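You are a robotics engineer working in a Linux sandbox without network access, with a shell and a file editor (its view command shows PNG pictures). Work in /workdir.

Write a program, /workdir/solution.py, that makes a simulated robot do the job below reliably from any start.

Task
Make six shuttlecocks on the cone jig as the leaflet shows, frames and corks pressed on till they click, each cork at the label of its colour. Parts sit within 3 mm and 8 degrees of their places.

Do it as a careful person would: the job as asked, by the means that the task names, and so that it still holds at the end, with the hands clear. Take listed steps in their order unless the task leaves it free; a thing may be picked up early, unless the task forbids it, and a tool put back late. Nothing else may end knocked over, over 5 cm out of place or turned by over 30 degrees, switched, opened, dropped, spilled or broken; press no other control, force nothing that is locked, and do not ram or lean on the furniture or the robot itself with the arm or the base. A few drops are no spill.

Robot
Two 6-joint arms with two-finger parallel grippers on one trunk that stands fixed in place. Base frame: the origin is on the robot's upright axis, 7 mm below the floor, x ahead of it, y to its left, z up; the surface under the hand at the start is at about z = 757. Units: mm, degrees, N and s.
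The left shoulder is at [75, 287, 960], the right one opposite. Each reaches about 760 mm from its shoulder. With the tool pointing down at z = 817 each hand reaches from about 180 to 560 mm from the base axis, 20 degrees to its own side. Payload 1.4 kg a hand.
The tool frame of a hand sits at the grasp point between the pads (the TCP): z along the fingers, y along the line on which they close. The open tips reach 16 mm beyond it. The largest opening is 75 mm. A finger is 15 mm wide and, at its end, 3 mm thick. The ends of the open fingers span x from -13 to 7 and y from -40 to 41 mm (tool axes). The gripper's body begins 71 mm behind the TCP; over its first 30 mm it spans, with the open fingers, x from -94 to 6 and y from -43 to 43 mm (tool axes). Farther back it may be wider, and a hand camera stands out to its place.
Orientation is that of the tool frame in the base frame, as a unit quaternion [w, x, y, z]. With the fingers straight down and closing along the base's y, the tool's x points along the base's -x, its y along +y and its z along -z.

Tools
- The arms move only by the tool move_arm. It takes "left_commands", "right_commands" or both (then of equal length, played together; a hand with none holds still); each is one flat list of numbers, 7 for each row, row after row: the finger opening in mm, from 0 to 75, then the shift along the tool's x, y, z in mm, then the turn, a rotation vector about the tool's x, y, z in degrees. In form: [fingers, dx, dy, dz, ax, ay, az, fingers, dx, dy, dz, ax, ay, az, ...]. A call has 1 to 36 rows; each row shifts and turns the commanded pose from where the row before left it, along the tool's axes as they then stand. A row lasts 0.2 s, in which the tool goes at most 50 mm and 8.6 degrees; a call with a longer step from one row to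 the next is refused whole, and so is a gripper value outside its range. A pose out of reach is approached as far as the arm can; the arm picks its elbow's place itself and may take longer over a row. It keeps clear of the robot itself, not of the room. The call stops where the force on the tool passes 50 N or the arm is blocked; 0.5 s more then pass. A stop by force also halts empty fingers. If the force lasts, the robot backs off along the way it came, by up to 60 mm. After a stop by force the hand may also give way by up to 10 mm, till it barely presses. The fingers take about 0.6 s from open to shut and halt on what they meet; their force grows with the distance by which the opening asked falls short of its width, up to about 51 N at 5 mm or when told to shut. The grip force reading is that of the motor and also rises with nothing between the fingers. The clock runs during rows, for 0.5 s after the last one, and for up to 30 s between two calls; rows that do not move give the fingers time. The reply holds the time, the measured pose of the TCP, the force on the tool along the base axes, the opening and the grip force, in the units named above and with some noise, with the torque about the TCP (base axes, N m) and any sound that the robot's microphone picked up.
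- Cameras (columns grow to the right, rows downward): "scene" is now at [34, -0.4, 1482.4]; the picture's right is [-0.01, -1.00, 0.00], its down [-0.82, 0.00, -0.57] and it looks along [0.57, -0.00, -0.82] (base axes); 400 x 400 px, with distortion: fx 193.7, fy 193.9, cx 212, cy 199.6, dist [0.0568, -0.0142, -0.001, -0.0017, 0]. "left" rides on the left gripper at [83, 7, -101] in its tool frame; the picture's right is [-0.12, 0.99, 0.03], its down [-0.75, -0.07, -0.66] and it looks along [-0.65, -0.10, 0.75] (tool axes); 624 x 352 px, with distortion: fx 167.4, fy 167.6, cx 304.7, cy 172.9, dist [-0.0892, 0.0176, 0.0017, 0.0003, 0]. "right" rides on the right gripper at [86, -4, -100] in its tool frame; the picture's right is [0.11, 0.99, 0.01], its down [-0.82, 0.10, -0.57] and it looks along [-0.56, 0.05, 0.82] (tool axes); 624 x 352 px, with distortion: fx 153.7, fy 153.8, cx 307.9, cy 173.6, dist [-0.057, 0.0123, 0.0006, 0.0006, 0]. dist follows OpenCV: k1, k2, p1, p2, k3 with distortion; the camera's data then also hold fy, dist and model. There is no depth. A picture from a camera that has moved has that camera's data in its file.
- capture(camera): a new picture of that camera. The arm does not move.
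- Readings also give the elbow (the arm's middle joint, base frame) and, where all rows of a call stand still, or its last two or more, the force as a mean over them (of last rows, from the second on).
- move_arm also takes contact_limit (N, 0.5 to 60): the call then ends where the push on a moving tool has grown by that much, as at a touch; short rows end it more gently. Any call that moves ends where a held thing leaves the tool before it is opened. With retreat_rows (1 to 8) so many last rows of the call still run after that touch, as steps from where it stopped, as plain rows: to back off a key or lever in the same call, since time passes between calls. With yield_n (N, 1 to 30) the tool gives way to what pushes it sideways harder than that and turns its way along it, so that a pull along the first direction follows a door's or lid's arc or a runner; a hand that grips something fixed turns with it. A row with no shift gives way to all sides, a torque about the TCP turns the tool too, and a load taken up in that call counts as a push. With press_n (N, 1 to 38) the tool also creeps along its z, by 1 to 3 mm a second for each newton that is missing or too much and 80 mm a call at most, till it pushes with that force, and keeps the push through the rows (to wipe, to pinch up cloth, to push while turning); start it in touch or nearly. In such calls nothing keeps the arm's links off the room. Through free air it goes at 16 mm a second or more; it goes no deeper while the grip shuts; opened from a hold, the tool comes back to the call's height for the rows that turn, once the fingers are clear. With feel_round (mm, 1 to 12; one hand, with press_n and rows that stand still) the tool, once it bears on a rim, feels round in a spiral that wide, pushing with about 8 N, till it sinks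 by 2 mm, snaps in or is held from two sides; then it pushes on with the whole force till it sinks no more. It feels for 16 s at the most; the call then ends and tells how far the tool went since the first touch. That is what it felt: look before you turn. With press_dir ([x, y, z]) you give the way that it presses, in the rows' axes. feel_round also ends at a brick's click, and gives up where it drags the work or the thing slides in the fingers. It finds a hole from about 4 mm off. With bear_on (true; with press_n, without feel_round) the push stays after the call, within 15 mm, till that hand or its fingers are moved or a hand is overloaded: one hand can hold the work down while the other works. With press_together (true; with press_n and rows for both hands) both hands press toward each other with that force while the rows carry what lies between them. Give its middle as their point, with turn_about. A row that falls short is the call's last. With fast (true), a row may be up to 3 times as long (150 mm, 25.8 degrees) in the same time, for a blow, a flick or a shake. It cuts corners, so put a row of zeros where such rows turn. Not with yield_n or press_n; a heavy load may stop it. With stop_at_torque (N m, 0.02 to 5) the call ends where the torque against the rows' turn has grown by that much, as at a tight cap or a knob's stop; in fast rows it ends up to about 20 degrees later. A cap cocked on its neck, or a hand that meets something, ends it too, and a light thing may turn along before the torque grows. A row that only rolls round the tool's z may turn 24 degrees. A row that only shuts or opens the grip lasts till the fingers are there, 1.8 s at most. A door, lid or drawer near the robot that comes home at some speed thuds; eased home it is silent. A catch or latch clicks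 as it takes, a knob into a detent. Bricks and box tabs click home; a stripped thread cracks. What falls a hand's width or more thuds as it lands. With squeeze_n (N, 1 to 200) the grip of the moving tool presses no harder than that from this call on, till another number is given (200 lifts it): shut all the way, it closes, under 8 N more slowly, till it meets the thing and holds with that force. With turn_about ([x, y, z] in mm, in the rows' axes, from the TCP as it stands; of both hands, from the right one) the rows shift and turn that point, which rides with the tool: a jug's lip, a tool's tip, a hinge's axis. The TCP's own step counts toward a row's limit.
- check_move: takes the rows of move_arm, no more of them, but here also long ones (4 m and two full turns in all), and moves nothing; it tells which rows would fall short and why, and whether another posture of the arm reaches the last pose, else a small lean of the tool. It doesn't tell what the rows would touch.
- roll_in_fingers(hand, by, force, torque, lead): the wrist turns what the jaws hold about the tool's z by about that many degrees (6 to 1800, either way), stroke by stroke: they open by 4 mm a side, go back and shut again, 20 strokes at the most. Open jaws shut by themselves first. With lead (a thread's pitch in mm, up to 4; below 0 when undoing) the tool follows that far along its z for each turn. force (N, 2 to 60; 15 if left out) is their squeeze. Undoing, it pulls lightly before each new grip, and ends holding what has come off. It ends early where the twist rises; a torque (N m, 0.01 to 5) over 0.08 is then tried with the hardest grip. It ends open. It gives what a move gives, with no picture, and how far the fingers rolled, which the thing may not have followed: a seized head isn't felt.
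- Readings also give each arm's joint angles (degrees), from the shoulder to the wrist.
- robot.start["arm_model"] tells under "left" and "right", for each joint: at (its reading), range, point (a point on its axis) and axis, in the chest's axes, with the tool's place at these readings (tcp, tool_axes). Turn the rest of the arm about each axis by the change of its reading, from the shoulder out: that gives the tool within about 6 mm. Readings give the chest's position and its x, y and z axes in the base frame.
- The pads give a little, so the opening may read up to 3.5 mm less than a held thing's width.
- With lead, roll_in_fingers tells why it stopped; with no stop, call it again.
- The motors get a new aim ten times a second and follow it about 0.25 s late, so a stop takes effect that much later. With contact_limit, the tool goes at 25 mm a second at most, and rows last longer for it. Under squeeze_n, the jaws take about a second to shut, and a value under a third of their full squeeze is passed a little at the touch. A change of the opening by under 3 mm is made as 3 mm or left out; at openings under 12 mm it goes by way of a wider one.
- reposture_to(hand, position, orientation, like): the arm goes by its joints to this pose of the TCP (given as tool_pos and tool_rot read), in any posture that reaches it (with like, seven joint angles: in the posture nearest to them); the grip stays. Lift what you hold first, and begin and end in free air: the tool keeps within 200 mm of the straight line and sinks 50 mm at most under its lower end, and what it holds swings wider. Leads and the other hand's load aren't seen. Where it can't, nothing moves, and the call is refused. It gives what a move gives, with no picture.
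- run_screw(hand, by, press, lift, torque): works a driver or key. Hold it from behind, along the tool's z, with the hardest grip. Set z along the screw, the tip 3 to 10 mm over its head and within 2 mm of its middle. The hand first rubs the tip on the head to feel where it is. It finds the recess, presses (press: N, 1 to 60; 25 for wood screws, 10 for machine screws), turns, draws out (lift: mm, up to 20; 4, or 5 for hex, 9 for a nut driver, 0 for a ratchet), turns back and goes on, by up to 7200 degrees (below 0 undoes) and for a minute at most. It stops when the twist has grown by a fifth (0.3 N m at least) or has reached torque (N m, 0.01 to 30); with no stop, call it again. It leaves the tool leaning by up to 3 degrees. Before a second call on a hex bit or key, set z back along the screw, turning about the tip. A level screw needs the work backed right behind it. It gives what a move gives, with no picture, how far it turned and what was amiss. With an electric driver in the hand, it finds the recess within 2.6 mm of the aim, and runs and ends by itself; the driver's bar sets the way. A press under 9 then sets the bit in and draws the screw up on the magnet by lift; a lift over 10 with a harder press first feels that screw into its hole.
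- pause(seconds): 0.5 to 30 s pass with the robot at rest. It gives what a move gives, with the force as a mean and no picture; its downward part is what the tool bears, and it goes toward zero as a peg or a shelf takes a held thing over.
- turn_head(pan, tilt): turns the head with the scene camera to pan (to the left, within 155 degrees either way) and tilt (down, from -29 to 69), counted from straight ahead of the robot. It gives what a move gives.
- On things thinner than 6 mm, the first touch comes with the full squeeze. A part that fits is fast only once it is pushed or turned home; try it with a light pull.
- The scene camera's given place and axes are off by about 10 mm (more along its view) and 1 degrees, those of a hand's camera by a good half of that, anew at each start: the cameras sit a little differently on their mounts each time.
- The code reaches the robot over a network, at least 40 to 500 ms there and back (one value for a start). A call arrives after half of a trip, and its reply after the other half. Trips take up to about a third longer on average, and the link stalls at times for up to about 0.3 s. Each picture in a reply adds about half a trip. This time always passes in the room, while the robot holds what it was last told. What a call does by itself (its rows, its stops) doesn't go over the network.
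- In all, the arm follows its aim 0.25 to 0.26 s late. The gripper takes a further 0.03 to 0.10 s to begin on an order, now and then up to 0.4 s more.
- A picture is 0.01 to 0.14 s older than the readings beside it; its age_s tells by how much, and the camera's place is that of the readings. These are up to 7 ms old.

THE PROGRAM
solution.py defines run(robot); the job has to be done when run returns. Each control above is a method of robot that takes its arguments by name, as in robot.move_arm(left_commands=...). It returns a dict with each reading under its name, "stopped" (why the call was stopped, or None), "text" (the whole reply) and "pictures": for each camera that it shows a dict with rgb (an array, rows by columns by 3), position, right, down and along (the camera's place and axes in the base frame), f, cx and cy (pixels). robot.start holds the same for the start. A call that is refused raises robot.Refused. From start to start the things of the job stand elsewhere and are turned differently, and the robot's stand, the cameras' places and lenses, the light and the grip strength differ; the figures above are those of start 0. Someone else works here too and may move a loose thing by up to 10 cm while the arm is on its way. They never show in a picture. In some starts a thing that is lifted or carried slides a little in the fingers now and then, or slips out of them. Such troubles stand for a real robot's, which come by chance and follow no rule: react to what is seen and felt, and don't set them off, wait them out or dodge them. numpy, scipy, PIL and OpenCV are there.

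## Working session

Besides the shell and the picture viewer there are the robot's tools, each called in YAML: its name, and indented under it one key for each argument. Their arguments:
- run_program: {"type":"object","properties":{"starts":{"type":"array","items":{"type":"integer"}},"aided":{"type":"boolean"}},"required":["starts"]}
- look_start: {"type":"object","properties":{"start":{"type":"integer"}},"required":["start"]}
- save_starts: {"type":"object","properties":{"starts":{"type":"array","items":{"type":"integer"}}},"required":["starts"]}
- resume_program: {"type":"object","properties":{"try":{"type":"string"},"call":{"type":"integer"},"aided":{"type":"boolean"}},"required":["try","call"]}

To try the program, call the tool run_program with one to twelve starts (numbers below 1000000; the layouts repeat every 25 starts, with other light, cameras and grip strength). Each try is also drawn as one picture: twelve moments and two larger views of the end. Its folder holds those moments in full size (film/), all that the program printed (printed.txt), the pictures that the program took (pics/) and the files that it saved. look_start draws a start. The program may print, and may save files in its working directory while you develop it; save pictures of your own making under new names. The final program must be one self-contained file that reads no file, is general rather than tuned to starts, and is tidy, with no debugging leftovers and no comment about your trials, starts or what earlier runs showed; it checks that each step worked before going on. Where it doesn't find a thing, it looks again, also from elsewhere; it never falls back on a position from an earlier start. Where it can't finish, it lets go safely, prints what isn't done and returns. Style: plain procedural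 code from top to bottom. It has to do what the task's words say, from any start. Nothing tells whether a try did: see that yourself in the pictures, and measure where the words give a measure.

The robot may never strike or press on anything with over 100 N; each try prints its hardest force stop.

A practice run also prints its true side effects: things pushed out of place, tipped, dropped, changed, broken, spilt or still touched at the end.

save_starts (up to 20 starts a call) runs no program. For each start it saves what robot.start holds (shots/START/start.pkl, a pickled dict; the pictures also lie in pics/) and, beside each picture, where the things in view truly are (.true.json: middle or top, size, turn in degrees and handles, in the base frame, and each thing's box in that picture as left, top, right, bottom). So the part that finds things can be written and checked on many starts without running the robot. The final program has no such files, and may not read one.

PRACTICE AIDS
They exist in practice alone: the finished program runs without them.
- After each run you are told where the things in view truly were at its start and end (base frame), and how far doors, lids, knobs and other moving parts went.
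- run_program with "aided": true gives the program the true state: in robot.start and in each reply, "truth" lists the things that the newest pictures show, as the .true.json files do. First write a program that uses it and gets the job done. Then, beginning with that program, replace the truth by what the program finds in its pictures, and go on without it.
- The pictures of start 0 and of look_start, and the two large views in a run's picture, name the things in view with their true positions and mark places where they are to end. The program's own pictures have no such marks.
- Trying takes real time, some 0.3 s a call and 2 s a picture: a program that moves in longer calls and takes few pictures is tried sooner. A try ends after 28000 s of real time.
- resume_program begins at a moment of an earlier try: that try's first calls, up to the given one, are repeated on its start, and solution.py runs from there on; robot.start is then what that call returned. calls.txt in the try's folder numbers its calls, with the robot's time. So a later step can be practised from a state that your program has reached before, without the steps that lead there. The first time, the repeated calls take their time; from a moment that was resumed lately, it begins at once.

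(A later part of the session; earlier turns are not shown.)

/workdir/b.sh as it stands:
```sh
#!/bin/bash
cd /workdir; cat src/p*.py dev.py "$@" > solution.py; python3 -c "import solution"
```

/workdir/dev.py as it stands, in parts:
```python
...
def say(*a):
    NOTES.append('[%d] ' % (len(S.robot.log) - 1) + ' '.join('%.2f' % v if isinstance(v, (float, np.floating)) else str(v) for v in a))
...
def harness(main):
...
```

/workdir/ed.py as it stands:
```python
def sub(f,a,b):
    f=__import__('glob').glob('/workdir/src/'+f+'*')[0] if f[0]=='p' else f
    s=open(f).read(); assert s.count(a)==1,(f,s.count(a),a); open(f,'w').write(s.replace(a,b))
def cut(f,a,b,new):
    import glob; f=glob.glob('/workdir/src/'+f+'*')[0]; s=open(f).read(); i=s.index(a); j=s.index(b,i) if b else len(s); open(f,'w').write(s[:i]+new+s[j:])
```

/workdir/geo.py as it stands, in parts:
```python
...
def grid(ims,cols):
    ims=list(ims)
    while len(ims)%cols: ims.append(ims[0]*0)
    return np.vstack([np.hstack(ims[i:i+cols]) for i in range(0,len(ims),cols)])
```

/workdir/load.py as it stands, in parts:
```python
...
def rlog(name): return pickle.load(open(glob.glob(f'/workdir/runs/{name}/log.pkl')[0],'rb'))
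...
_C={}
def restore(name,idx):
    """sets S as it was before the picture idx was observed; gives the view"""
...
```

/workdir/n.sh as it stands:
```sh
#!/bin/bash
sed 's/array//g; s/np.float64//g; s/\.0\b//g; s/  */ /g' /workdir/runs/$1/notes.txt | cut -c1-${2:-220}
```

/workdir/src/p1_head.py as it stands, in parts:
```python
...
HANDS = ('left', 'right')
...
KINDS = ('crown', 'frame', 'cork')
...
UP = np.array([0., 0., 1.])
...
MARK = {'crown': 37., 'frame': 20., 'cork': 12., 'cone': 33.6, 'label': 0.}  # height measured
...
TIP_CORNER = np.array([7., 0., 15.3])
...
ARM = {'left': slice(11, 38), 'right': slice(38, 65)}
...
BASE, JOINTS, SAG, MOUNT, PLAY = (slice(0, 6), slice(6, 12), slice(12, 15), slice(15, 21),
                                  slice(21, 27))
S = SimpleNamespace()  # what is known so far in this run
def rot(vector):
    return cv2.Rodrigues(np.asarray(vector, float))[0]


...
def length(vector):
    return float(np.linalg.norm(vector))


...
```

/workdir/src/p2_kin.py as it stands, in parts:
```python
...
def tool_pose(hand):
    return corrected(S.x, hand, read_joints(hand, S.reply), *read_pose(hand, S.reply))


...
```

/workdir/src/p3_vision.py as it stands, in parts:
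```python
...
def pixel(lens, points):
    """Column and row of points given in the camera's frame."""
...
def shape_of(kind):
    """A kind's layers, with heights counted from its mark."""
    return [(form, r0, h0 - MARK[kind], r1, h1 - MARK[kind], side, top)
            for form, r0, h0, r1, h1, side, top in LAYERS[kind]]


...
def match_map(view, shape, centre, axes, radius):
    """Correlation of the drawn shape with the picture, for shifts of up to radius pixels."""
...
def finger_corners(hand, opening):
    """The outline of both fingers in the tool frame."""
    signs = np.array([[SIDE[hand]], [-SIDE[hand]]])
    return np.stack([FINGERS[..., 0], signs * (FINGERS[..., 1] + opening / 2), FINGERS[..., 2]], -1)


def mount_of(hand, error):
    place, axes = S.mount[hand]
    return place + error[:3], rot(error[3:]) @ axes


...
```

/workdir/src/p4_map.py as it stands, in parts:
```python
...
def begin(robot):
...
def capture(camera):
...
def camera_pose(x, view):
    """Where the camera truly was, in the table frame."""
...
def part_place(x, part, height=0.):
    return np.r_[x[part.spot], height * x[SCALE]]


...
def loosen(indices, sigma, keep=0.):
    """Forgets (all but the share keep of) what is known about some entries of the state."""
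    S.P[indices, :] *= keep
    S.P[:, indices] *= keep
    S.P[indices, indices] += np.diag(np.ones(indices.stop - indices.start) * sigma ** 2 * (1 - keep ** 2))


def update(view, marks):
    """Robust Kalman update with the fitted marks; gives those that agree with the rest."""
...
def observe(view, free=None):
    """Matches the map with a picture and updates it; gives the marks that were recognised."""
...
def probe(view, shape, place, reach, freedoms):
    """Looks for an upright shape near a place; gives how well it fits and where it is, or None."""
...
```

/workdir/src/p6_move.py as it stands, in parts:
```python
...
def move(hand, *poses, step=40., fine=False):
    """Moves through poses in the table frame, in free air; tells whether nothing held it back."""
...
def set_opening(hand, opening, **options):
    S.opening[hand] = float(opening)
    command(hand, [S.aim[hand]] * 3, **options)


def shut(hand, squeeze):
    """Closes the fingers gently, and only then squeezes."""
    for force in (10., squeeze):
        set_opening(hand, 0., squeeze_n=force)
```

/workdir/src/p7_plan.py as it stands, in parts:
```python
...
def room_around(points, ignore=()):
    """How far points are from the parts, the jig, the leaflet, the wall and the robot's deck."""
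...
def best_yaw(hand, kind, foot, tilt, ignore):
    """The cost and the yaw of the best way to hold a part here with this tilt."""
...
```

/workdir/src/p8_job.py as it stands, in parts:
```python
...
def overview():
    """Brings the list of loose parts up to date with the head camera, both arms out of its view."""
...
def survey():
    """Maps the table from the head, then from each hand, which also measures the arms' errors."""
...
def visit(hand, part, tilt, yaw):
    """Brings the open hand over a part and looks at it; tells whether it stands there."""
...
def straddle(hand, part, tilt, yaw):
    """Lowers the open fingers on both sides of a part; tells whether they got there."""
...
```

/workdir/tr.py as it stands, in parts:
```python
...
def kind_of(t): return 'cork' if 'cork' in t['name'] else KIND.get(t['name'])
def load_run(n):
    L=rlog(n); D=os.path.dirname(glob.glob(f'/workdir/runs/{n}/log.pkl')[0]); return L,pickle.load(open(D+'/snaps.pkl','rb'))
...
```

View /workdir/v/a.png

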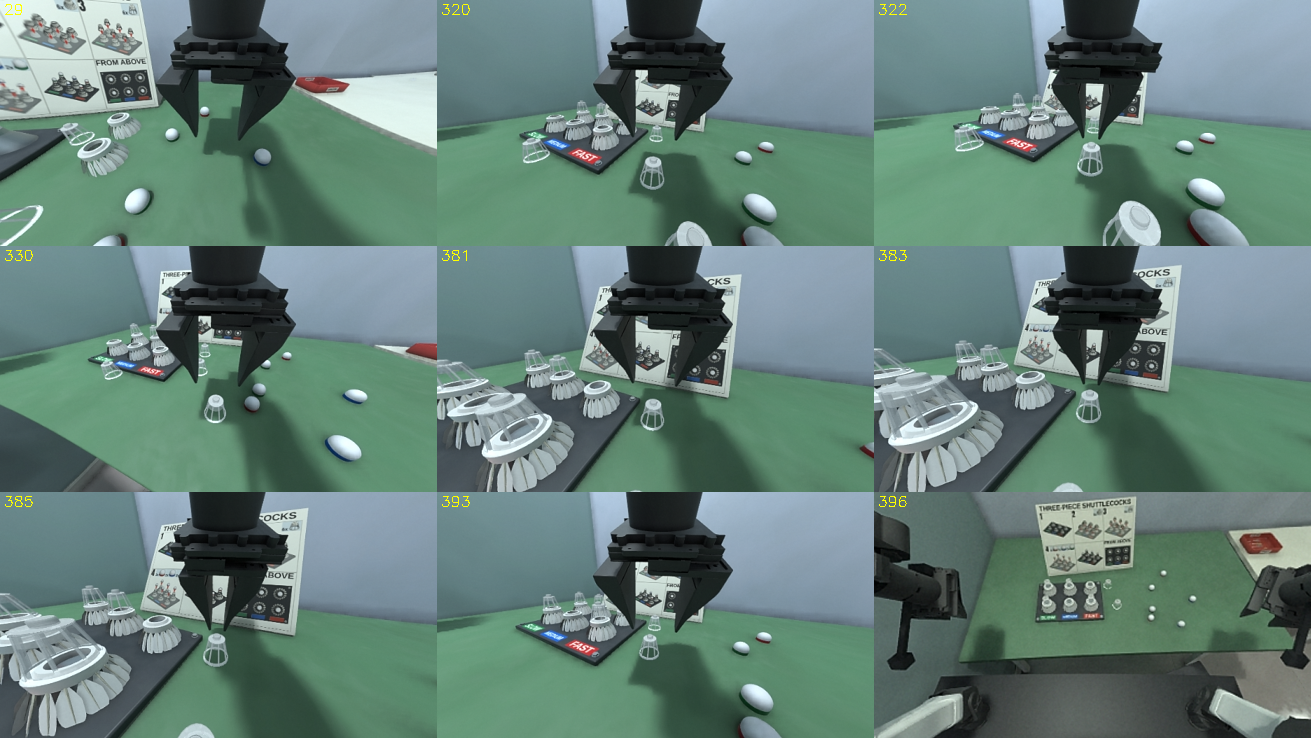

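```bash
cd /workdir && cat tr.py | head -30; ./n.sh 021_start111 | grep -E 'pick|held' | cut -c1-90 | paste - - | head -30; cat > t50.py <<'E'
exec(open('/workdir/load.py').read())
import sys
np.set_printoptions(precision=1)
n=sys.argv[1]; L=rlog(n); SN=pickle.load(open(f'runs/{n}/snaps.pkl','rb'))
for r in sys.argv[2:]:
  a,b=map(int,r.split('-'))
  for i in range(a,b+1):
    nm,kw,d=L[i]
    if nm!='move_arm': continue
    h='left' if 'left_commands' in kw else 'right'
    vars(S).update(pickle.loads(SN[min(j for j in SN if j>=i)])); S.reply=d
    print(i,h,len(kw[h+'_commands'])//7,tool_pose(h)[0],'op',d[h+'_opening'],'g',d[h+'_grasp_force'],'F',d[h+'_contact_force'],d['stopped'])
print({h:S.x[ARM[h]][MOUNT]*[1,1,1,57,57,57] for h in HANDS})
E
python3 t50.py 021_start111 321-327 384-390
```

```text
# python3 tr.py RUN a b : held part truth vs estimate at each picture
exec(open('/workdir/load.py').read())
import sys
np.set_printoptions(precision=1)
def kind_of(t): return 'cork' if 'cork' in t['name'] else KIND.get(t['name'])
def load_run(n):
    L=rlog(n); D=os.path.dirname(glob.glob(f'/workdir/runs/{n}/log.pkl')[0]); return L,pickle.load(open(D+'/snaps.pkl','rb'))
if __name__=='__main__':
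    n,a,b=sys.argv[1],int(sys.argv[2]),int(sys.argv[3])
    L,SN=load_run(n)
    for i in range(a,min(b+1,len(L))):
        nm,kw,d=L[i]
        if nm=='capture' and kw['camera']!='scene':
            vars(S).update(pickle.loads(SN[i])); h=kw['camera']; p,R=tool_pose(h)
            T=[t for t in d.get('truth',[]) if kind_of(t)]
            T.sort(key=lambda t:length(np.array(t['centre'])-p-[0,0,750]))
            print(i,h[0],'tcp',p,'tilt %.0f'%tilt_of(R),'op',S.reply[h+'_opening'],'foot',(p+R@S.held.foot) if S.held else '-','|',' '.join('%s%s t%s'%(kind_of(t),np.array(t['centre']).astype(int),t.get('tilt')) for t in T[:2]))
        elif len(sys.argv)>4 and nm=='move_arm':
            h='left' if 'left_commands' in kw else 'right'
            print('   ',i,np.array(d[h+'_tool_pos']),np.array(d.get(h+'_mean force') or d[h+'_contact_force']),d[h+'_opening'],d['text'].partition('heard')[2][:12].strip(),(d['stopped'] or '')[:50])
[98] pick crown left 16 [428.6 410.7] off [-0.1 -0.1 0.2]	[101] held 0.51 [-1.2 0.3 -0.2]
[120] pick crown left 20 [600.4 391.5] off [-0.4 -0. -0.2]	[123] held 0.25 [ 2.1 -0.5 0.3]
[153] pick crown right 28 [ 621. -174.8] off [-0.5 0.1 -1.4]	[156] held 0.33 [-0.7 0.2 -0.1]
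[178] pick crown left 16 [591.8 273.3] off [ 0.4 -0.3 0.1]	[181] held 0.39 [ 1. -0.1 0.1]
[199] pick crown left 12 [446.3 336.8] off [-0.3 0.4 0.1]	[202] held 0.67 [-0.7 0.2 -0.1]
[223] pick crown right 12 [ 541.1 -187.8] off [-0.3 0.2 -0.7]	[226] held 0.31 [1.5 1. 0.1]
[278] pick frame left 16 [351.9 -69.9] off [ 0.5 0.4 -0.1]	[281] held 0.62 [0.7 0.2 0.1]
[300] pick frame left 24 [359.3 319.6] off [-0.1 -0.6 0.5]	[303] held 0.60 [1.7 0.2 0.2]
[323] pick frame right 32 [ 459.5 -144.2] off [-0.6 0. -0.4]	[333] pick frame right 16 [ 393.5 -205. ] off [-1.5 -0.7 -0.3]
[336] held 0.57 [0.4 0.3 0. ]	[356] pick frame left 12 [395.5 78. ] off [-0.6 0.7 0.1]
[359] held 0.63 [-0.6 0.3 -0.1]	[386] pick frame right 28 [596.4 -94.6] off [-1.7 -1.2 -0.2]
[412] pick frame right 28 [ 495.5 -126.4] off [-1.3 0.2 -0.1]	[415] held 0.56 [1.1 0.1 0.1]
[435] pick frame right 32 [607.8 -90.3] off [-0.5 -0.5 -0.1]	[438] held 0.57 [-0.2 0.3 -0. ]
[458] pick cork right 32 [ 674.9 -363.1] off [-1.7 -0.2 -0.7]	[461] held 0.50 [-0.7 1.6 -0.2]
[481] pick cork right 12 [ 471.1 -275.8] off [-0.1 -0.4 -0.7]	[484] held 0.81 [0.2 0.2 0. ]
[499] pick cork right 16 [ 587.3 -293.4] off [-1. 0.4 -0.7]	[502] held 0.79 [-0.4 0.4 -0.1]
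[519] pick cork left 16 [319.3 -80.9] off [-0.8 0.7 -0.4]	[522] held 0.64 [-0.2 0.1 -0. ]
[545] pick cork right 12 [ 525.1 -459.6] off [-1.3 -0.6 -0.6]	[548] held 0.48 [-0.1 0.2 -0. ]
[565] pick cork left 24 [319.2 -80.5] off [-1.1 2.2 -0.4]	[568] held 0.46 [-0.6 -0.3 -0.1]
[593] pick cork right 16 [ 428.7 -264.2] off [-0.7 0.3 -0.8]	[596] held 0.74 [-0.1 0.2 -0. ]
[618] pick cork left 12 [339.8 18.5] off [-1.3 1. -0.5]	[621] held 0.60 [0.3 0.3 0. ]
[643] pick cork right 28 [ 399.8 -381.1] off [-1.6 1.3 -0.9]	[646] held 0.44 [-0.1 0.4 -0. ]
321 right 17 [ 456.  -144.9   62.3] op 18.7 g 0.0 F [0.6, -0.9, -0.4] None
323 right 16 [ 455.5 -145.5   49.6] op 18.7 g 0.0 F [0.6, 0.5, 1.3] None
324 right 3 [ 452.3 -146.9   47.8] op 0.0 g 39.8 F [-1.5, -0.6, 0.8] None
325 right 3 [ 452.3 -146.9   47.8] op 0.0 g 39.6 F [-0.9, 0.0, 1.2] None
326 right 3 [ 452.  -147.    47.7] op 17.0 g 0.1 F [-2.0, -0.4, -0.6] None
327 right 6 [ 455.5 -145.4   83.7] op 17.0 g 0.1 F [0.6, 0.6, -1.5] None
384 right 17 [593.5 -95.6  63.2] op 16.8 g 0.2 F [0.5, 0.2, -0.6] None
386 right 16 [592.  -96.9  50. ] op 16.8 g 0.1 F [-2.1, -0.1, 0.6] None
387 right 3 [592.  -96.3  49.2] op 0.0 g 15.0 F [-1.5, -1.2, 1.0] None
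388 right 3 [592.  -96.3  49.2] op 0.0 g 15.6 F [-1.7, -1.4, 0.2] None
389 right 3 [590.7 -96.7  47.9] op 17.0 g 0.0 F [0.9, 0.6, 0.4] None
390 right 6 [592.4 -95.9  79.3] op 17.0 g 0.2 F [-0.2, 0.9, -0.8] None
{'left': array([ 2.8,  6.6,  3.7, -0.6,  0. ,  0.2]), 'right': array([ 5. ,  2.4, -6. , -0. , -0.8, -0.4])}
```

```bash
cd /workdir && cat > t51.py <<'E'
exec(open('/workdir/load.py').read())
import sys
ims=[]; sc=5
for a in sys.argv[2:]:
    n,I=a.split(':')
    for i in map(int,I.split(',')):
        v=restore(n,i); h=v.camera; place,axes=mount_of(h,S.x[ARM[h]][MOUNT])
        im=cv2.resize(np.clip(255*(v.rgb[...,::-1]/255)**.6,0,255).astype(np.uint8),None,fx=sc,fy=sc,interpolation=cv2.INTER_CUBIC)
        for c in finger_corners(h,v.opening):
            cv2.polylines(im,[np.round(((pixel(v.lens,(c-place)@axes)+.5)*sc-.5)*8).astype(np.int32)],False,(0,0,255),1,cv2.LINE_AA,3)
        u,w=(pixel(v.lens,(np.array([3,0,20.])-place)@axes)*sc).astype(int)
        im=im[w-130:w+130,u-130:u+130][::-1,::-1].copy(); cv2.putText(im,n[9:]+':%d'%i,(3,14),0,.5,(0,255,255)); ims.append(im)
cv2.imwrite('v/a.png',grid(ims,int(sys.argv[1])))
E
python3 t51.py 5 021_start111:322,385,336,415,438,281,303,359,226,156; cat t35.py
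```

```text
exec(open('/workdir/tr.py').read().split("if __name__")[0])
R={}
for n in sys.argv[1:]:
    L,SN=load_run(n); I=sorted(SN)
    for a,i in zip(I,I[1:]):
        st=pickle.loads(SN[i])
        if st['held'] and not pickle.loads(SN[a])['held']:
            vars(S).update(st); h=L[i][1]['camera']
            j=max(k for k in range(a,i) if L[k][0]=='move_arm' and L[k][1][h+'_commands'][0]>0)
            p,_=tool_pose(h); T=min([t for t in L[i][2]['truth'] if kind_of(t)],key=lambda t:length(np.array(t['centre'][:2])-p[:2]))
            R.setdefault(S.held.part.kind,[]).append((length(read_pose(h,L[i-1][2])[0]-read_pose(h,L[j][2])[0]),T['tilt'] if length(np.array(T['centre'][:2])-p[:2])<25 else 0,S.held.width/S.x[0],L[i-1][2][h+'_grasp_force']))
for k,v in R.items():
    v=np.array(v); print(k,len(v),'jump',np.median(v[:,0]).round(1),np.sort(v[:,0])[-8:],'tilt',np.sort(v[:,1])[-8:],'width',np.percentile(v[:,2],[0,50,100]),'force',np.percentile(v[:,3],[0,50,100]))
```

View /workdir/v/a.png

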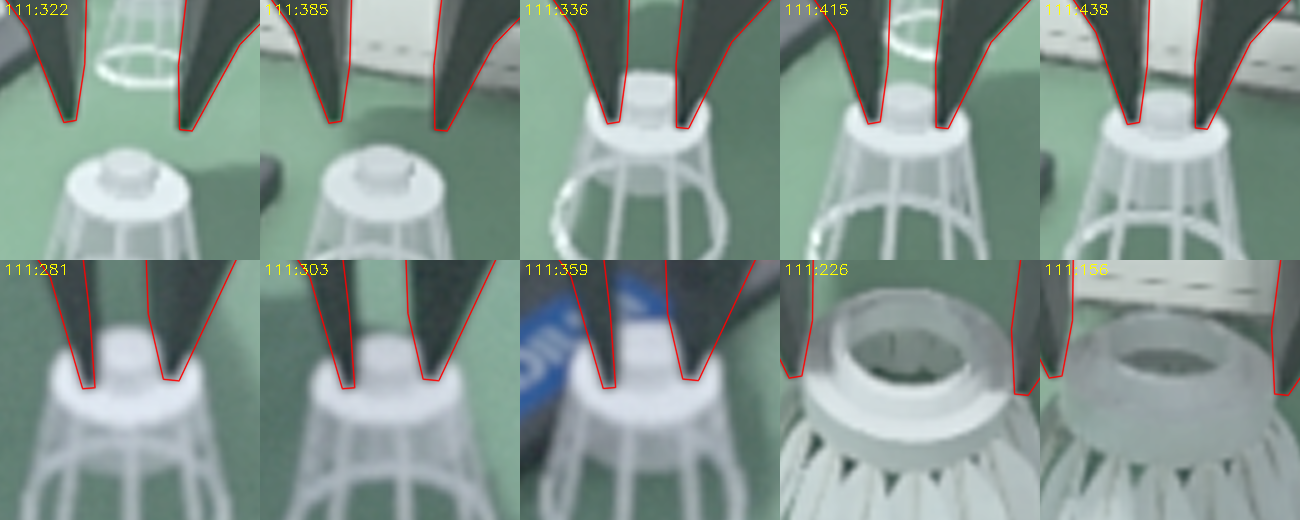

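```bash
cd /workdir && cat > x22.py <<'E'
_grip_pose = grip_pose
EXTRA = [0.]
def grip_pose(hand, kind, foot, tilt, yaw):
    return _grip_pose(hand, kind, foot + EXTRA[0] * rot([0, 0, np.radians(yaw)])[:, 0], tilt, yaw)
def main(robot):
    begin(robot); survey()
    for hand, tilts in (('right', (32, 16)), ('left', (32, 48))):
        for tilt in tilts:
            for extra in (-4.5, -3, -1.5, 3, 4.5, 6, 7.5):
                for _ in range(4):
                    EXTRA[0] = 0
                    if S.stale: overview()
                    opts = [(best_yaw(hand, 'frame', part_place(S.x, p), tilt, [p]), p) for p in S.parts if p.kind == 'frame' and S.x[p.spot][1] > -600]
                    (cost, yaw), part = min(opts, key=lambda o: o[0][0])
                    if cost == np.inf: break
                    if not visit(hand, part, tilt, yaw): continue
                    EXTRA[0] = extra; S.opening[hand] = 17.5 * S.x[0]; above = tool_pose(hand)
                    if not straddle(hand, part, tilt, yaw): move(hand, above); continue
                    R = rot([0, 0, np.radians(yaw)]); p, A = tool_pose(hand)
                    rel = (part_place(S.x, part, 34.5) - p - A @ TIP_CORNER) @ R
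                    near = lambda q: min([t for t in robot.truth if 'frame' in t['name']], key=lambda t: length(np.array(t['centre'][:2]) - q[:2]))
                    t0 = near(p); shut(hand, 200.); w = S.reply[hand + '_opening']; jolt = (tool_pose(hand)[0] - p) @ R; capture(hand); t1 = near(np.array(t0['centre']))
                    say('X', hand, tilt, 'peg-corner', rel, 'w', w, 'moved', (np.array(t1['centre']) - t0['centre']) @ R, 't', t1.get('tilt'), 'jolt', jolt)
                    set_opening(hand, 30.); move(hand, above, step=10.); loosen(part.spot, 5.)
                    break
run = harness(main)
E
./b.sh x22.py
```

```text
(no output)
```

run_program:
  starts: [111,110]
  aided: true

```text
start 111: the program ran to its end; ended at 664 s after 355 calls; force stops 0; side effects: none; picture: runs/022_start111/film.png
truly, at the start (base frame, mm): feather crown middle [530.0, -193.0, 762.0], turned -136.0 degrees; feather crown middle [585.0, 270.0, 762.0], turned -133.0 degrees; feather crown middle [610.0, -181.0, 762.0], turned -167.0 degrees; feather crown middle [423.0, 412.0, 762.0], turned -5.0 degrees; feather crown middle [440.0, 335.0, 762.0], turned -145.0 degrees; feather crown middle [595.0, 390.0, 762.0], turned -135.0 degrees; nylon frame middle [341.0, -72.0, 762.0], turned -58.0 degrees; green-striped cork middle [577.0, -297.0, 754.0], turned -179.0 degrees; nylon frame middle [382.0, -209.0, 762.0], turned 42.0 degrees; green-striped cork middle [461.0, -279.0, 754.0], turned -100.0 degrees; nylon frame middle [586.0, -100.0, 762.0], turned -52.0 degrees; blue-striped cork middle [389.0, -384.0, 754.0], turned -170.0 degrees; nylon frame middle [448.0, -148.0, 762.0], turned 63.0 degrees; blue-striped cork middle [518.0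, -384.0, 754.0], turned 137.0 degrees; nylon frame middle [352.0, 318.0, 762.0], turned -177.0 degrees; red-striped cork middle [664.0, -367.0, 754.0], turned 156.0 degrees
truly, at the end (base frame, mm): feather crown middle [530.0, -193.0, 762.0], turned -136.0 degrees; feather crown middle [585.0, 270.0, 762.0], turned -133.0 degrees; feather crown middle [610.0, -181.0, 762.0], turned -167.0 degrees; feather crown middle [595.0, 390.0, 762.0], turned -135.0 degrees; nylon frame middle [335.0, -60.0, 762.0], turned -75.0 degrees; green-striped cork middle [577.0, -297.0, 754.0], turned -179.0 degrees; nylon frame middle [393.0, -209.0, 762.0], turned 50.0 degrees; green-striped cork middle [461.0, -279.0, 754.0], turned -100.0 degrees; nylon frame middle [586.0, -100.0, 762.0], turned -52.0 degrees; blue-striped cork middle [389.0, -384.0, 754.0], turned -170.0 degrees; nylon frame middle [420.0, -103.0, 762.0], turned 74.0 degrees; blue-striped cork middle [518.0, -384.0, 754.0], turned 137.0 degrees; red-striped cork middle [664.0, -367.0, 754.0], turned 156.0 degrees; nylon frame middle [386.0, 76.0, 762.0], turned 35.0 degrees; red-striped cork middle [418.0, -267.0, 754.0], turned 83.0 degrees; leaflet middle [778.0, -4.0, 876.0], turned -82.0 degrees

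start 110: the program ran to its end; ended at 646 s after 353 calls; force stops 0; side effects: none; picture: runs/022_start110/film.png
truly, at the start (base frame, mm): feather crown middle [342.0, 79.0, 769.0], turned -45.0 degrees; feather crown middle [537.0, 240.0, 769.0], turned 14.0 degrees; feather crown middle [642.0, 209.0, 769.0], turned 118.0 degrees; feather crown middle [671.0, -177.0, 769.0], turned 27.0 degrees; feather crown middle [363.0, 214.0, 769.0], turned 56.0 degrees; nylon frame middle [306.0, -156.0, 769.0], turned -113.0 degrees; green-striped cork middle [540.0, -363.0, 760.0], turned 23.0 degrees; nylon frame middle [370.0, -195.0, 769.0], turned -13.0 degrees; green-striped cork middle [313.0, -384.0, 760.0], turned 24.0 degrees; nylon frame middle [467.0, -189.0, 769.0], turned -78.0 degrees; blue-striped cork middle [444.0, -410.0, 760.0], turned 52.0 degrees; nylon frame middle [493.0, -278.0, 769.0], turned -45.0 degrees; blue-striped cork middle [602.0, -393.0, 760.0], turned 175.0 degrees; nylon frame middle [323.0, -62.0, 769.0], turned -133.0 degrees; red-striped cork middle [384.0, -362.0, 760.0], turned 38.0 degrees; nylon frame middle [437.0, 351.0, 769.0], turned 158.0 degrees
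truly, at the end (base frame, mm): feather crown middle [342.0, 79.0, 769.0], turned -45.0 degrees; feather crown middle [697.0, -304.0, 769.0], turned -63.0 degrees; feather crown middle [642.0, 209.0, 769.0], turned 118.0 degrees; feather crown middle [671.0, -177.0, 769.0], turned 27.0 degrees; nylon frame middle [306.0, -156.0, 769.0], turned -113.0 degrees; green-striped cork middle [540.0, -363.0, 760.0], turned 23.0 degrees; nylon frame middle [370.0, -169.0, 769.0], turned 26.0 degrees; green-striped cork middle [313.0, -384.0, 760.0], turned 24.0 degrees; nylon frame middle [467.0, -189.0, 769.0], turned -78.0 degrees; blue-striped cork middle [444.0, -410.0, 760.0], turned 52.0 degrees; nylon frame middle [493.0, -278.0, 769.0], turned -45.0 degrees; blue-striped cork middle [602.0, -393.0, 760.0], turned 175.0 degrees; nylon frame middle [350.0, -39.0, 769.0], turned -120.0 degrees; red-striped cork middle [384.0, -362.0, 760.0], turned 38.0 degrees; red-striped cork middle [520.0, -494.0, 760.0], turned 105.0 degrees
```

```bash
cd /workdir && for s in 111 110; do ./n.sh 022_start$s | grep ' X ' | sed 's/^[^X]*X //; s/peg-corner//; s/[][]//g; s/  */ /g; s/right/r/; s/left/l/; s/moved/m/; s/jolt/j/' > v/x$s.txt; done; paste -d'|' v/x111.txt v/x110.txt
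```

```text
r 32 6.7 0. 0.7 w 7.70 m 3.2 -0.1 0. t 1 j -0.8 -0.2 -0.3|r 32 5.2 0.4 -0.6 w 10.60 m 0. 0. 0. t 0 j -0.3 0.3 -0.2
r 32 4.9 -0.2 0.2 w 9.60 m 0. 0. 0. t 0 j 0.1 -0.5 -0.1|r 32 3.9 -0.3 -0.3 w 10.60 m 0. 0. 0. t 0 j -0.7 0.1 0.1
r 32 3.4 0. 0.4 w 9.60 m 0. 0. 0. t 0 j -0.2 0.1 -0.1|r 32 2.6 0.6 -0.1 w 10.30 m 0.7 -0.7 0. t 0 j 0.1 0.4 0.1
r 32 -0.9 -0.1 0.6 w 9.60 m -0.4 -0.9 0. t 0 j 0.1 -0.3 0.1|r 32 -1.7 0.2 -0.8 w 10.30 m 0. 0. 0. t 0 j -0.2 0.2 0. 
r 32 -2.8 -0.6 0.6 w 9.60 m -0.4 -0.9 0. t 0 j -0.2 -0.2 0. |r 32 -3.1 0.6 -0.5 w 10.10 m 4.2 0.2 0. t 0 j -0.4 0.1 -0.1
r 32 -4.4 -0.5 0.2 w 9.60 m -0.4 -0.9 0. t 0 j -0.4 -0.1 0.1|r 32 -4.4 0.1 -0.6 w 0.70 m -11.3 -0.7 0. t 0 j -3.5 0. -2.1
r 32 -5.8 0.2 0.4 w 9.40 m -0.4 -0.9 0. t 1 j -0.5 0.2 -0.1|r 32 -1. 0.5 3.7 w 0.00 m -4.2 -0.2 0. t 0 j 0.1 -0.1 0.1
r 16 9.4 0.1 1. w 9.60 m 0.9 -0.4 0. t 0 j 0.9 -0.1 0.8|r 16 10.8 -0.1 1.8 w 0.00 m 0. 0. 0. t 0 j -0.2 0.3 -0.2
r 16 8.3 0.2 0. w 9.60 m 0.6 -1.3 0. t 0 j 0.9 0.2 -0.2|r 16 8. 0.6 -0.3 w 10.60 m 0.6 -1.3 0. t 0 j 0.6 -0.1 0.1
r 16 6.2 0.6 -0.5 w 9.60 m 0.4 0.9 0. t 0 j -0. 1. -0.5|r 16 5.9 0.2 -0.2 w 10.60 m 0. 0. 0. t 0 j 0.6 -0.4 0.3
r 16 1.7 0.1 -0.1 w 9.60 m 0. 0. 0. t 0 j -0.2 -0. 0. |r 16 0.7 0.7 -0.4 w 10.60 m 0. 0. 0. t 0 j -0. 0. -0.1
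r 16 -0.7 -0. 0.1 w 9.60 m 0. 0. 0. t 0 j 0.1 -0. -0.1|r 16 0.2 1. -0.2 w 10.60 m -0.3 -0.9 0. t 0 j 0.1 0.2 0.1
r 16 -1.2 0.7 -0.3 w 9.60 m -0.4 -0.9 0. t 0 j -0.1 0.3 -0.2|r 16 -2.7 0.4 -0.2 w 10.60 m -0.3 -0.9 0. t 0 j -0.2 -0.8 0.1
r 16 -3.7 -0.4 -0. w 7.70 m -0.6 1.3 0. t 1 j -0.2 -0.5 0.2|r 16 -4. 0.9 -0.1 w 9.60 m -0.3 -0.9 0. t 0 j -0.2 0.5 0. 
l 32 7. 0.5 0.1 w 0.00 m 9.3 -4.7 0. t 0 j -1.6 0.2 -1.1|l 32 6.4 -0.3 -0.2 w 10.60 m 0. 0. 0. t 0 j 0. -0.5 -0. 
l 32 4.4 -0.3 -0. w 9.10 m -0.7 0.7 0. t 0 j -0.4 -0. 0. |l 32 4. 0.1 -0.2 w 10.60 m 0. 0. 0. t 0 j 0. 0. 0.
l 32 5.1 0.1 0.5 w 9.60 m 1.4 0.3 0. t 0 j 0.4 0.2 -0. |l 32 2.6 0.4 -0.5 w 10.60 m 0. 0. 0. t 0 j -0.1 0.2 0. 
l 32 -1. 0.2 -0. w 9.60 m 0. 0. 0. t 0 j -0.7 0. -0.6|l 32 -1. 0.6 -0.3 w 10.60 m 0. 0. 0. t 0 j -0.1 0. 0. 
l 32 -2.7 0.4 0.3 w 9.60 m 0. 0. 0. t 0 j -0.1 -0.9 0.1|l 32 -3.2 0.8 -0.5 w 9.60 m 0. 0. 0. t 0 j 0.2 0.3 -0.1
l 32 -2.6 -0. 0.6 w 9.60 m 0.3 -1.4 0. t 0 j 0.4 0.3 -0.2|l 32 -4.8 0.7 -0.1 w 0.00 m 0. 0. 0. t 0 j 0. 0.2 0. 
l 32 -5.5 -1. 0.2 w 8.90 m -0.8 0.6 0. t 1 j 0.2 -0.2 0.1|l 32 -2.9 -0.7 1. w 10.10 m 2.2 -0.2 0. t 0 j 1.1 -0.1 0.3
l 48 4.4 0.2 0.6 w 0.00 m 7.9 -3.3 0. t 0 j -0. 0.3 0. |l 48 5.2 0.3 0.8 w 10.10 m 0.8 -0.5 0. t 0 j 0.3 0.1 0.1
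l 48 3.6 0.2 0.4 w 9.10 m 1.4 0. 0. t 0 j -0.1 -0.8 -0. |l 48 4.5 0.2 1. w 10.10 m 0.5 0.8 0. t 0 j 0.8 0.4 0.4
l 48 1.9 -1. 0.7 w 9.60 m 1.3 2.9 0. t 0 j 0.2 0.1 0.4|l 48 2.3 -0.4 0.8 w 10.10 m -0.8 0.5 0. t 0 j -0.1 -0. 0.1
l 48 -3.5 -0.2 -0.1 w 9.60 m 0.7 0.7 0. t 0 j -0.1 0.1 -0.2|l 48 -2.2 0.1 1. w 10.10 m 0.5 0.8 0. t 0 j -0.2 0.1 0.2
l 48 -3.7 0.3 0.5 w 9.60 m 0.7 -0.7 0. t 0 j 0.4 0.1 0.2|l 48 -3.5 -0.2 1.1 w 10.10 m 0. 0. 0. t 0 j 0.1 0.2 0.1
l 48 -5.9 0.1 0.5 w 0.00 m -80.4 -8.2 0. t 0 j -4.5 -0.1 -3.8|l 48 -5.8 -0.3 0.7 w 0.00 m -4.2 2.7 0. t 0 j 0.1 -0.1 0.3
l 48 -5.6 0.1 1.8 w 0.00 m -11.6 1.5 0. t 0 j -2.1 0.7 -2. |l 48 -6.5 -0. 1.1 w 0.50 m -21.9 1.1 0. t 0 j -1.6 -0.3 -1.3
```

```bash
cd /workdir && cat > t52.py <<'E'
exec(open('/workdir/tr.py').read().split("if __name__")[0])
import re
np.set_printoptions(precision=3)
for n in sys.argv[1:]:
    L,SN=load_run(n); I=sorted(SN)
    jig=[t for t in L[0][2]['truth'] if 'jig' in t['name']] or [t for _,_,d in L for t in d.get('truth',[]) if 'jig' in t['name']]
    st=[pickle.loads(SN[I[k]]) for k in (12,len(I)//2,-1)]
    ts=max(jig[0]['size'])/298 if jig else 0
    W={k:[] for k in KINDS}
    for i in I:
        s=pickle.loads(SN[i])
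        if s['held']: W[s['held'].part.kind].append(s['held'].width)
    print(n,'true %.3f'%ts,'err%',np.array([100*(s['x'][0]/ts-1) for s in st]).round(1),'w/true',np.array([np.median(W[k] or [0])/ts for k in KINDS]).round(2),'dmount',[(st[2]['x'][ARM[h]][MOUNT]-st[0]['x'][ARM[h]][MOUNT])[[0,2]].round(1).tolist() for h in HANDS])
print(jig[0])
E
python3 t52.py $(ls runs | grep -E '^02[012]')
```

```text
020_start10 true 0.000 err% [inf inf inf] w/true [inf inf inf] dmount [[-0.3, -0.2], [0.1, 0.3]]
020_start11 true 0.000 err% [inf inf inf] w/true [inf inf inf] dmount [[-0.1, 0.0], [0.0, -0.0]]
020_start12 true 0.000 err% [inf inf inf] w/true [inf inf inf] dmount [[-0.3, -0.4], [0.3, -0.0]]
020_start13 true 0.000 err% [inf inf inf] w/true [inf inf inf] dmount [[0.2, 0.3], [-0.1, 0.1]]
020_start14 true 0.000 err% [inf inf inf] w/true [inf inf inf] dmount [[-0.3, -0.1], [0.3, 0.2]]
020_start15 true 0.000 err% [inf inf inf] w/true [inf inf inf] dmount [[-0.3, -0.0], [0.5, -0.3]]
020_start17 true 0.000 err% [inf inf inf] w/true [inf inf inf] dmount [[-0.2, -0.1], [-0.0, -0.1]]
020_start18 true 0.000 err% [inf inf inf] w/true [inf inf inf] dmount [[0.1, -0.0], [0.2, -0.1]]
020_start19 true 0.000 err% [inf inf inf] w/true [inf inf inf] dmount [[-0.5, -0.1], [0.4, 0.1]]
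020_start23 true 0.000 err% [inf inf inf] w/true [inf inf inf] dmount [[-0.3, -0.1], [-0.1, -0.1]]
020_start3 true 0.000 err% [inf inf inf] w/true [inf inf inf] dmount [[-0.1, 0.0], [0.4, -0.1]]
020_start9 true 0.000 err% [inf inf inf] w/true [inf inf inf] dmount [[-0.3, -0.1], [0.2, 0.1]]
021_start103 true 0.000 err% [inf inf inf] w/true [inf inf inf] dmount [[-0.1, -0.2], [0.4, 0.1]]
021_start111 true 0.000 err% [inf inf inf] w/true [inf inf inf] dmount [[-0.2, 0.0], [0.6, 0.2]]
022_start110 true 0.000 err% [inf inf inf] w/true [nan nan nan] dmount [[0.4, -0.0], [-0.3, 0.1]]
022_start111 true 0.000 err% [inf inf inf] w/true [nan nan nan] dmount [[-0.3, -0.0], [0.0, 0.3]]/workdir/t52.py:13: RuntimeWarning: divide by zero encountered in scalar divide
  print(n,'true %.3f'%ts,'err%',np.array([100*(s['x'][0]/ts-1) for s in st]).round(1),'w/true',np.array([np.median(W[k] or [0])/ts for k in KINDS]).round(2),'dmount',[(st[2]['x'][ARM[h]][MOUNT]-st[0]['x'][ARM[h]][MOUNT])[[0,2]].round(1).tolist() for h in HANDS])
/workdir/t52.py:13: RuntimeWarning: invalid value encountered in scalar divide
  print(n,'true %.3f'%ts,'err%',np.array([100*(s['x'][0]/ts-1) for s in st]).round(1),'w/true',np.array([np.median(W[k] or [0])/ts for k in KINDS]).round(2),'dmount',[(st[2]['x'][ARM[h]][MOUNT]-st[0]['x'][ARM[h]][MOUNT])[[0,2]].round(1).tolist() for h in HANDS])
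Traceback (most recent call last):
  File "/workdir/t52.py", line 14, in <module>
    print(jig[0])
          ~~~^^^
IndexError: list index out of range
```

```bash
cd /workdir && cat > t52.py <<'E'
exec(open('/workdir/tr.py').read().split("if __name__")[0])
np.set_printoptions(precision=3)
def true_scale(L):
    pts={}
    for _,_,d in L[len(L)//2:]:
        for t in d.get('truth',[]):
            if kind_of(t)=='crown': pts[tuple(np.round(np.array(t['centre'][:2])/1))]=t['centre']
    P=np.array(list(pts.values()))[:,:2]; D=np.linalg.norm(P[:,None]-P,axis=2); return np.mean(D[D>D.max()-6])/np.hypot(190,90)
if __name__=='__main__':
  for n in sys.argv[1:]:
    L,SN=load_run(n); I=sorted(SN); ts=true_scale(L)
    st=[pickle.loads(SN[I[k]]) for k in (12,len(I)//2,-1)]
    W={k:[] for k in KINDS}
    for i in I:
        s=pickle.loads(SN[i])
        if s['held']: W[s['held'].part.kind].append(s['held'].width)
    import re
    Z=[np.median([float(m) for m in re.findall(r'pick %s .*? (\S+)\]\n'%k,open(f'runs/{n}/notes.txt').read())]) for k in KINDS[1:]]
    print(n[9:],'%.3f'%ts,'err%',np.array([100*(s['x'][0]/ts-1) for s in st]).round(1),'w/true',np.array([np.median(W[k] or [0])/ts for k in KINDS]).round(2),np.round(Z,1))
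E
python3 t52.py $(ls runs | grep -E '^02[01]')
```

```text
10 1.032 err% [-0.3 -0.1 -0.1] w/true [40.79 10.17 25.38] [-0.8 -0.4]
11 0.972 err% [-0.1 -0.3 -0.3] w/true [40.63 10.08 25.3 ] [ 0.1 -0.5]
12 0.963 err% [-0.5 -0.2 -0.3] w/true [40.4   9.97 25.34] [ 0.1 -0.4]
13 0.951 err% [-0.7 -0.5 -0.5] w/true [40.89  9.99 25.33] [-0.6 -1.1]
14 1.081 err% [ 0.3 -0.2 -0.2] w/true [40.79  9.99 25.39] [ 0.1 -0.6]
15 1.038 err% [-0.8 -0.5 -0.4] w/true [40.54 10.02 25.62] [-0.3 -0.7]
17 1.083 err% [ 0.3  0.  -0. ] w/true [40.54 10.07 25.76] [-0.5 -1.3]
18 1.082 err% [-0.5 -0.4 -0.4] w/true [39.66  9.99 25.15] [-0.4 -1.3]
19 1.053 err% [-0.2 -0.3 -0.2] w/true [40.06  9.78 25.25] [-0.2 -0.6]
23 1.007 err% [ 0.3 -0.1 -0.1] w/true [40.32 10.13 25.72] [-0.4 -0.8]
3 0.954 err% [-0.5 -0.4 -0.4] w/true [39.83  9.85 25.37] [-0.1 -0.7]
9 0.938 err% [0.5 0.2 0.1] w/true [40.9  10.13 25.59] [ 0.5 -0.6]
103 0.950 err% [-0.1 -0.1 -0.2] w/true [40.41 10.   25.36] [-0.3 -0.9]
111 0.973 err% [-1.1 -0.7 -0.6] w/true [40.68  9.86 25.37] [-0.1 -0.7]
```

```bash
cd /workdir && python3 ov.py 1 2 021_start111:320,322,383,385,332,411,434 | cut -c14-200; python3 - <<'E'
exec(open('/workdir/tr.py').read().split("if __name__")[0])
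np.set_printoptions(precision=2)
for n in ('021_start111','022_start111','020_start11'):
    L,SN=load_run(n); I=sorted(SN)
    for k in (12,-1):
        x=pickle.loads(SN[I[k]])['x']; print(n,x[0].round(3),[x[ARM[h]][MOUNT]*[1,1,1,57,57,57] for h in HANDS])
E
```

```text
320 moved [-0.2  0.3  0.1] ri5 d171 s0.62 r0.0/0.3; dr2 d199 s0.94 r0.1/0.1; la1 d235 s0.62 r0.3/-3.9; sk4 d246 s0.75 r0.2/-0.8; ri5 d296 s0.82 r0.2/1.0; dr2 d296 s0.97 r0.1/0.4; ri5 d296
322 moved [-0.1  0.5  0. ] ri5 d106 s0.76 r0.2/0.7; dr2 d152 s0.91 r0.1/0.2; ri5 d156 s0.60 r0.1/0.3; dr2 d186 s0.92 r0.0/-0.1; la1 d223 s0.55 r0.5/-2.7; sk4 d239 s0.71 r0.5/-2.8; dr2 d28
383 moved [ 0.4 -0.7  0.1] sk9 d147 s0.42 r0.1/-0.2; ri5 d159 s0.66 r0.1/0.6; sk4 d176 s0.70 r0.3/0.5; sk9 d251 s0.60 r0.4/1.4; sk9 d320 s0.56 r0.2/0.5
385 moved [ 0.2 -0.2 -0. ] sk9 d146 s0.42 r0.1/-0.3; ri5 d159 s0.63 r0.0/0.7; sk4 d176 s0.70 r0.2/0.3; sk9 d251 s0.56 r0.5/1.9; sk9 d320 s0.54 r0.1/0.7; sk9 d334 s0.52 r0.2/2.3
332 moved [-0.4  1.  -0. ] ri5 d164 s0.69 r0.1/0.5; dr2 d195 s0.87 r0.1/-0.4; dr2 d226 s0.94 r0.2/0.2; dr2 d229 s0.93 r0.2/1.8; la1 d295 s0.81 r0.4/-7.6; sk4 d312 s0.69 r0.2/-2.2; dr2 d33
411 moved [ 0.2 -0.6 -0.2] ri5 d159 s0.64 r0.0/0.4; la1 d199 s0.46 r0.2/-0.5; sk9 d205 s0.48 r0.4/0.9; ri5 d261 s0.83 r0.2/-0.6; sk4 d262 s0.66 r0.5/-5.6; dr2 d263 s0.94 r0.1/-0.7; la1 d2
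434 moved [ 0.4 -0.2 -0.1] sk9 d139 s0.37 r0.2/-1.2; ri5 d157 s0.62 r0.0/0.2; sk4 d166 s0.60 r0.2/0.2; sk9 d243 s0.53 r0.4/0.8
021_start111 0.963 [array([ 3.08,  6.4 ,  3.6 , -0.67, -0.23,  0.35]), array([ 4.65,  2.26, -6.17, -0.05, -0.79, -0.26])]
021_start111 0.967 [array([ 2.86,  6.66,  3.61, -0.57, -0.03,  0.15]), array([ 5.3 ,  2.45, -5.96, -0.01, -0.84, -0.4 ])]
022_start111 0.965 [array([ 3.09,  6.39,  3.57, -0.66, -0.19,  0.35]), array([ 4.62,  2.33, -6.21, -0.04, -0.77, -0.32])]
022_start111 0.967 [array([ 2.78,  6.51,  3.53, -0.59, -0.05,  0.24]), array([ 4.66,  2.37, -5.93, -0.02, -0.73, -0.35])]
020_start11 0.972 [array([ 5.78,  3.56, -9.18, -0.48, -0.24, -0.25]), array([ 2.47, -8.86, -0.39, -0.2 ,  0.28,  0.08])]
020_start11 0.969 [array([ 5.64,  3.74, -9.14, -0.47, -0.09, -0.38]), array([ 2.5 , -8.75, -0.43, -0.2 ,  0.39, -0.  ])]
```

```bash
cd /workdir && cat >> load.py <<'E'
cv2.setNumThreads(1)
_restore=restore
def restore(name,idx):
    v=_restore(name,idx)
    if idx is not None:
        S.parts=[p for p in S.parts if getattr(p,'state','standing')=='standing']
        for p in S.parts: p.sightings=getattr(p,'sightings',0)
        S.strays=getattr(S,'strays',[])
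    return v
E
cat > t53.py <<'E'
exec(open('/workdir/load.py').read())
import sys,re,collections
np.set_printoptions(precision=2)
def pr(view,kind,foot):
    f=probe(view,shape_of(kind),foot+MARK[kind]*S.x[0]*UP,20,3)
    if not f or abs(f[1][2]-MARK[kind]*S.x[0])>7: return None
    eye,axes=camera_pose(S.x,view)
    return f[0],match_map(view,shape_of(kind),(f[1]-eye)@axes,axes.T,1).max()
R=collections.defaultdict(list); N=0
for n in sys.argv[1:]:
    I=restore(n,None); L=_C[n][0]; last=0
    for l in open(f'runs/{n}/notes.txt').read().split('\n'):
        m=re.match(r'\[(\d+)\] (pick|fitted|set down) (\S+)',l)
        if not m: continue
        i=int(m[1])
        if m[2]!='pick': last=i; continue
        J=[j for j in I if last<j<i and L[j][1]['camera']!='scene' and j>30]
        if not J: continue
        v=restore(n,J[0]); p=tool_pose(v.camera)[0]
        part=min(S.parts,key=lambda q:length(S.x[q.spot]-p[:2])); observe(v)
        if part.misses or part.kind!=m[3]: continue
        R[part.kind,1].append(pr(v,part.kind,part_place(S.x,part)) or (0,0))
        for d in ([60,0,0],[-55,0,0],[0,55,0],[0,-55,0]):
            q=part_place(S.x,part)+d
            if room_around(q[None]+[0,0,5])[0]>35:
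                N+=1
                for k in KINDS:
                    r=pr(v,k,q)
                    if r: R[k,0].append(r)
print(N)
for k in sorted(R): print(k,len(R[k]),np.percentile(R[k],[0,5,50,95,100],axis=0).T.ravel())
E
(python3 t53.py 020_start9 020_start10 020_start11 020_start19 > v/o1 & python3 t53.py 020_start15 020_start17 020_start18 020_start23 > v/o2; wait); cat v/o1 v/o2
```

```text
Traceback (most recent call last):
  File "/workdir/t53.py", line 25, in <module>
    if room_around(q[None]+[0,0,5])[0]>35:
       ~~~~~~~~~~~^^^^^^^^^^^^^^^^^
  File "/workdir/src/p7_plan.py", line 42, in room_around
    behind, along, _ = ((points - S.leaflet.foot) @ S.leaflet.axes).T
                                  ^^^^^^^^^^^^^^
AttributeError: 'tuple' object has no attribute 'foot'
Traceback (most recent call last):
  File "/workdir/t53.py", line 25, in <module>
    if room_around(q[None]+[0,0,5])[0]>35:
       ~~~~~~~~~~~^^^^^^^^^^^^^^^^^
  File "/workdir/src/p7_plan.py", line 42, in room_around
    behind, along, _ = ((points - S.leaflet.foot) @ S.leaflet.axes).T
                                  ^^^^^^^^^^^^^^
AttributeError: 'tuple' object has no attribute 'foot'
```

```bash
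cd /workdir && python3 - <<'E'
from ed import sub
sub('load.py',"        S.strays=getattr","        if isinstance(S.leaflet,tuple): S.leaflet=None\n        S.strays=getattr")
E
(python3 t53.py 020_start9 020_start10 020_start11 020_start19 > v/o1 & python3 t53.py 020_start15 020_start17 020_start18 020_start23 > v/o2; wait); cat v/o1 v/o2
```

```text
164
('cork', 1) 32 [0.81 0.86 0.9  0.94 0.96 0.8  0.81 0.89 0.93 0.93]
('crown', 0) 12 [0.16 0.16 0.35 0.49 0.5  0.15 0.15 0.18 0.24 0.25]
('crown', 1) 22 [0.48 0.5  0.67 0.78 0.79 0.46 0.46 0.69 0.76 0.78]
('frame', 0) 4 [0.47 0.48 0.55 0.58 0.58 0.11 0.13 0.22 0.23 0.23]
('frame', 1) 24 [0.53 0.54 0.7  0.87 0.87 0.74 0.74 0.81 0.9  0.91]
156
('cork', 1) 35 [0.82 0.83 0.9  0.94 0.95 0.82 0.82 0.88 0.92 0.94]
('crown', 0) 14 [ 0.32  0.33  0.45  0.74  0.77 -0.02 -0.01  0.13  0.3   0.4 ]
('crown', 1) 23 [0.42 0.43 0.61 0.73 0.74 0.33 0.42 0.6  0.72 0.72]
('frame', 0) 2 [0.29 0.3  0.4  0.5  0.51 0.14 0.14 0.16 0.19 0.19]
('frame', 1) 25 [0.45 0.49 0.69 0.78 0.8  0.68 0.71 0.8  0.86 0.86]
```

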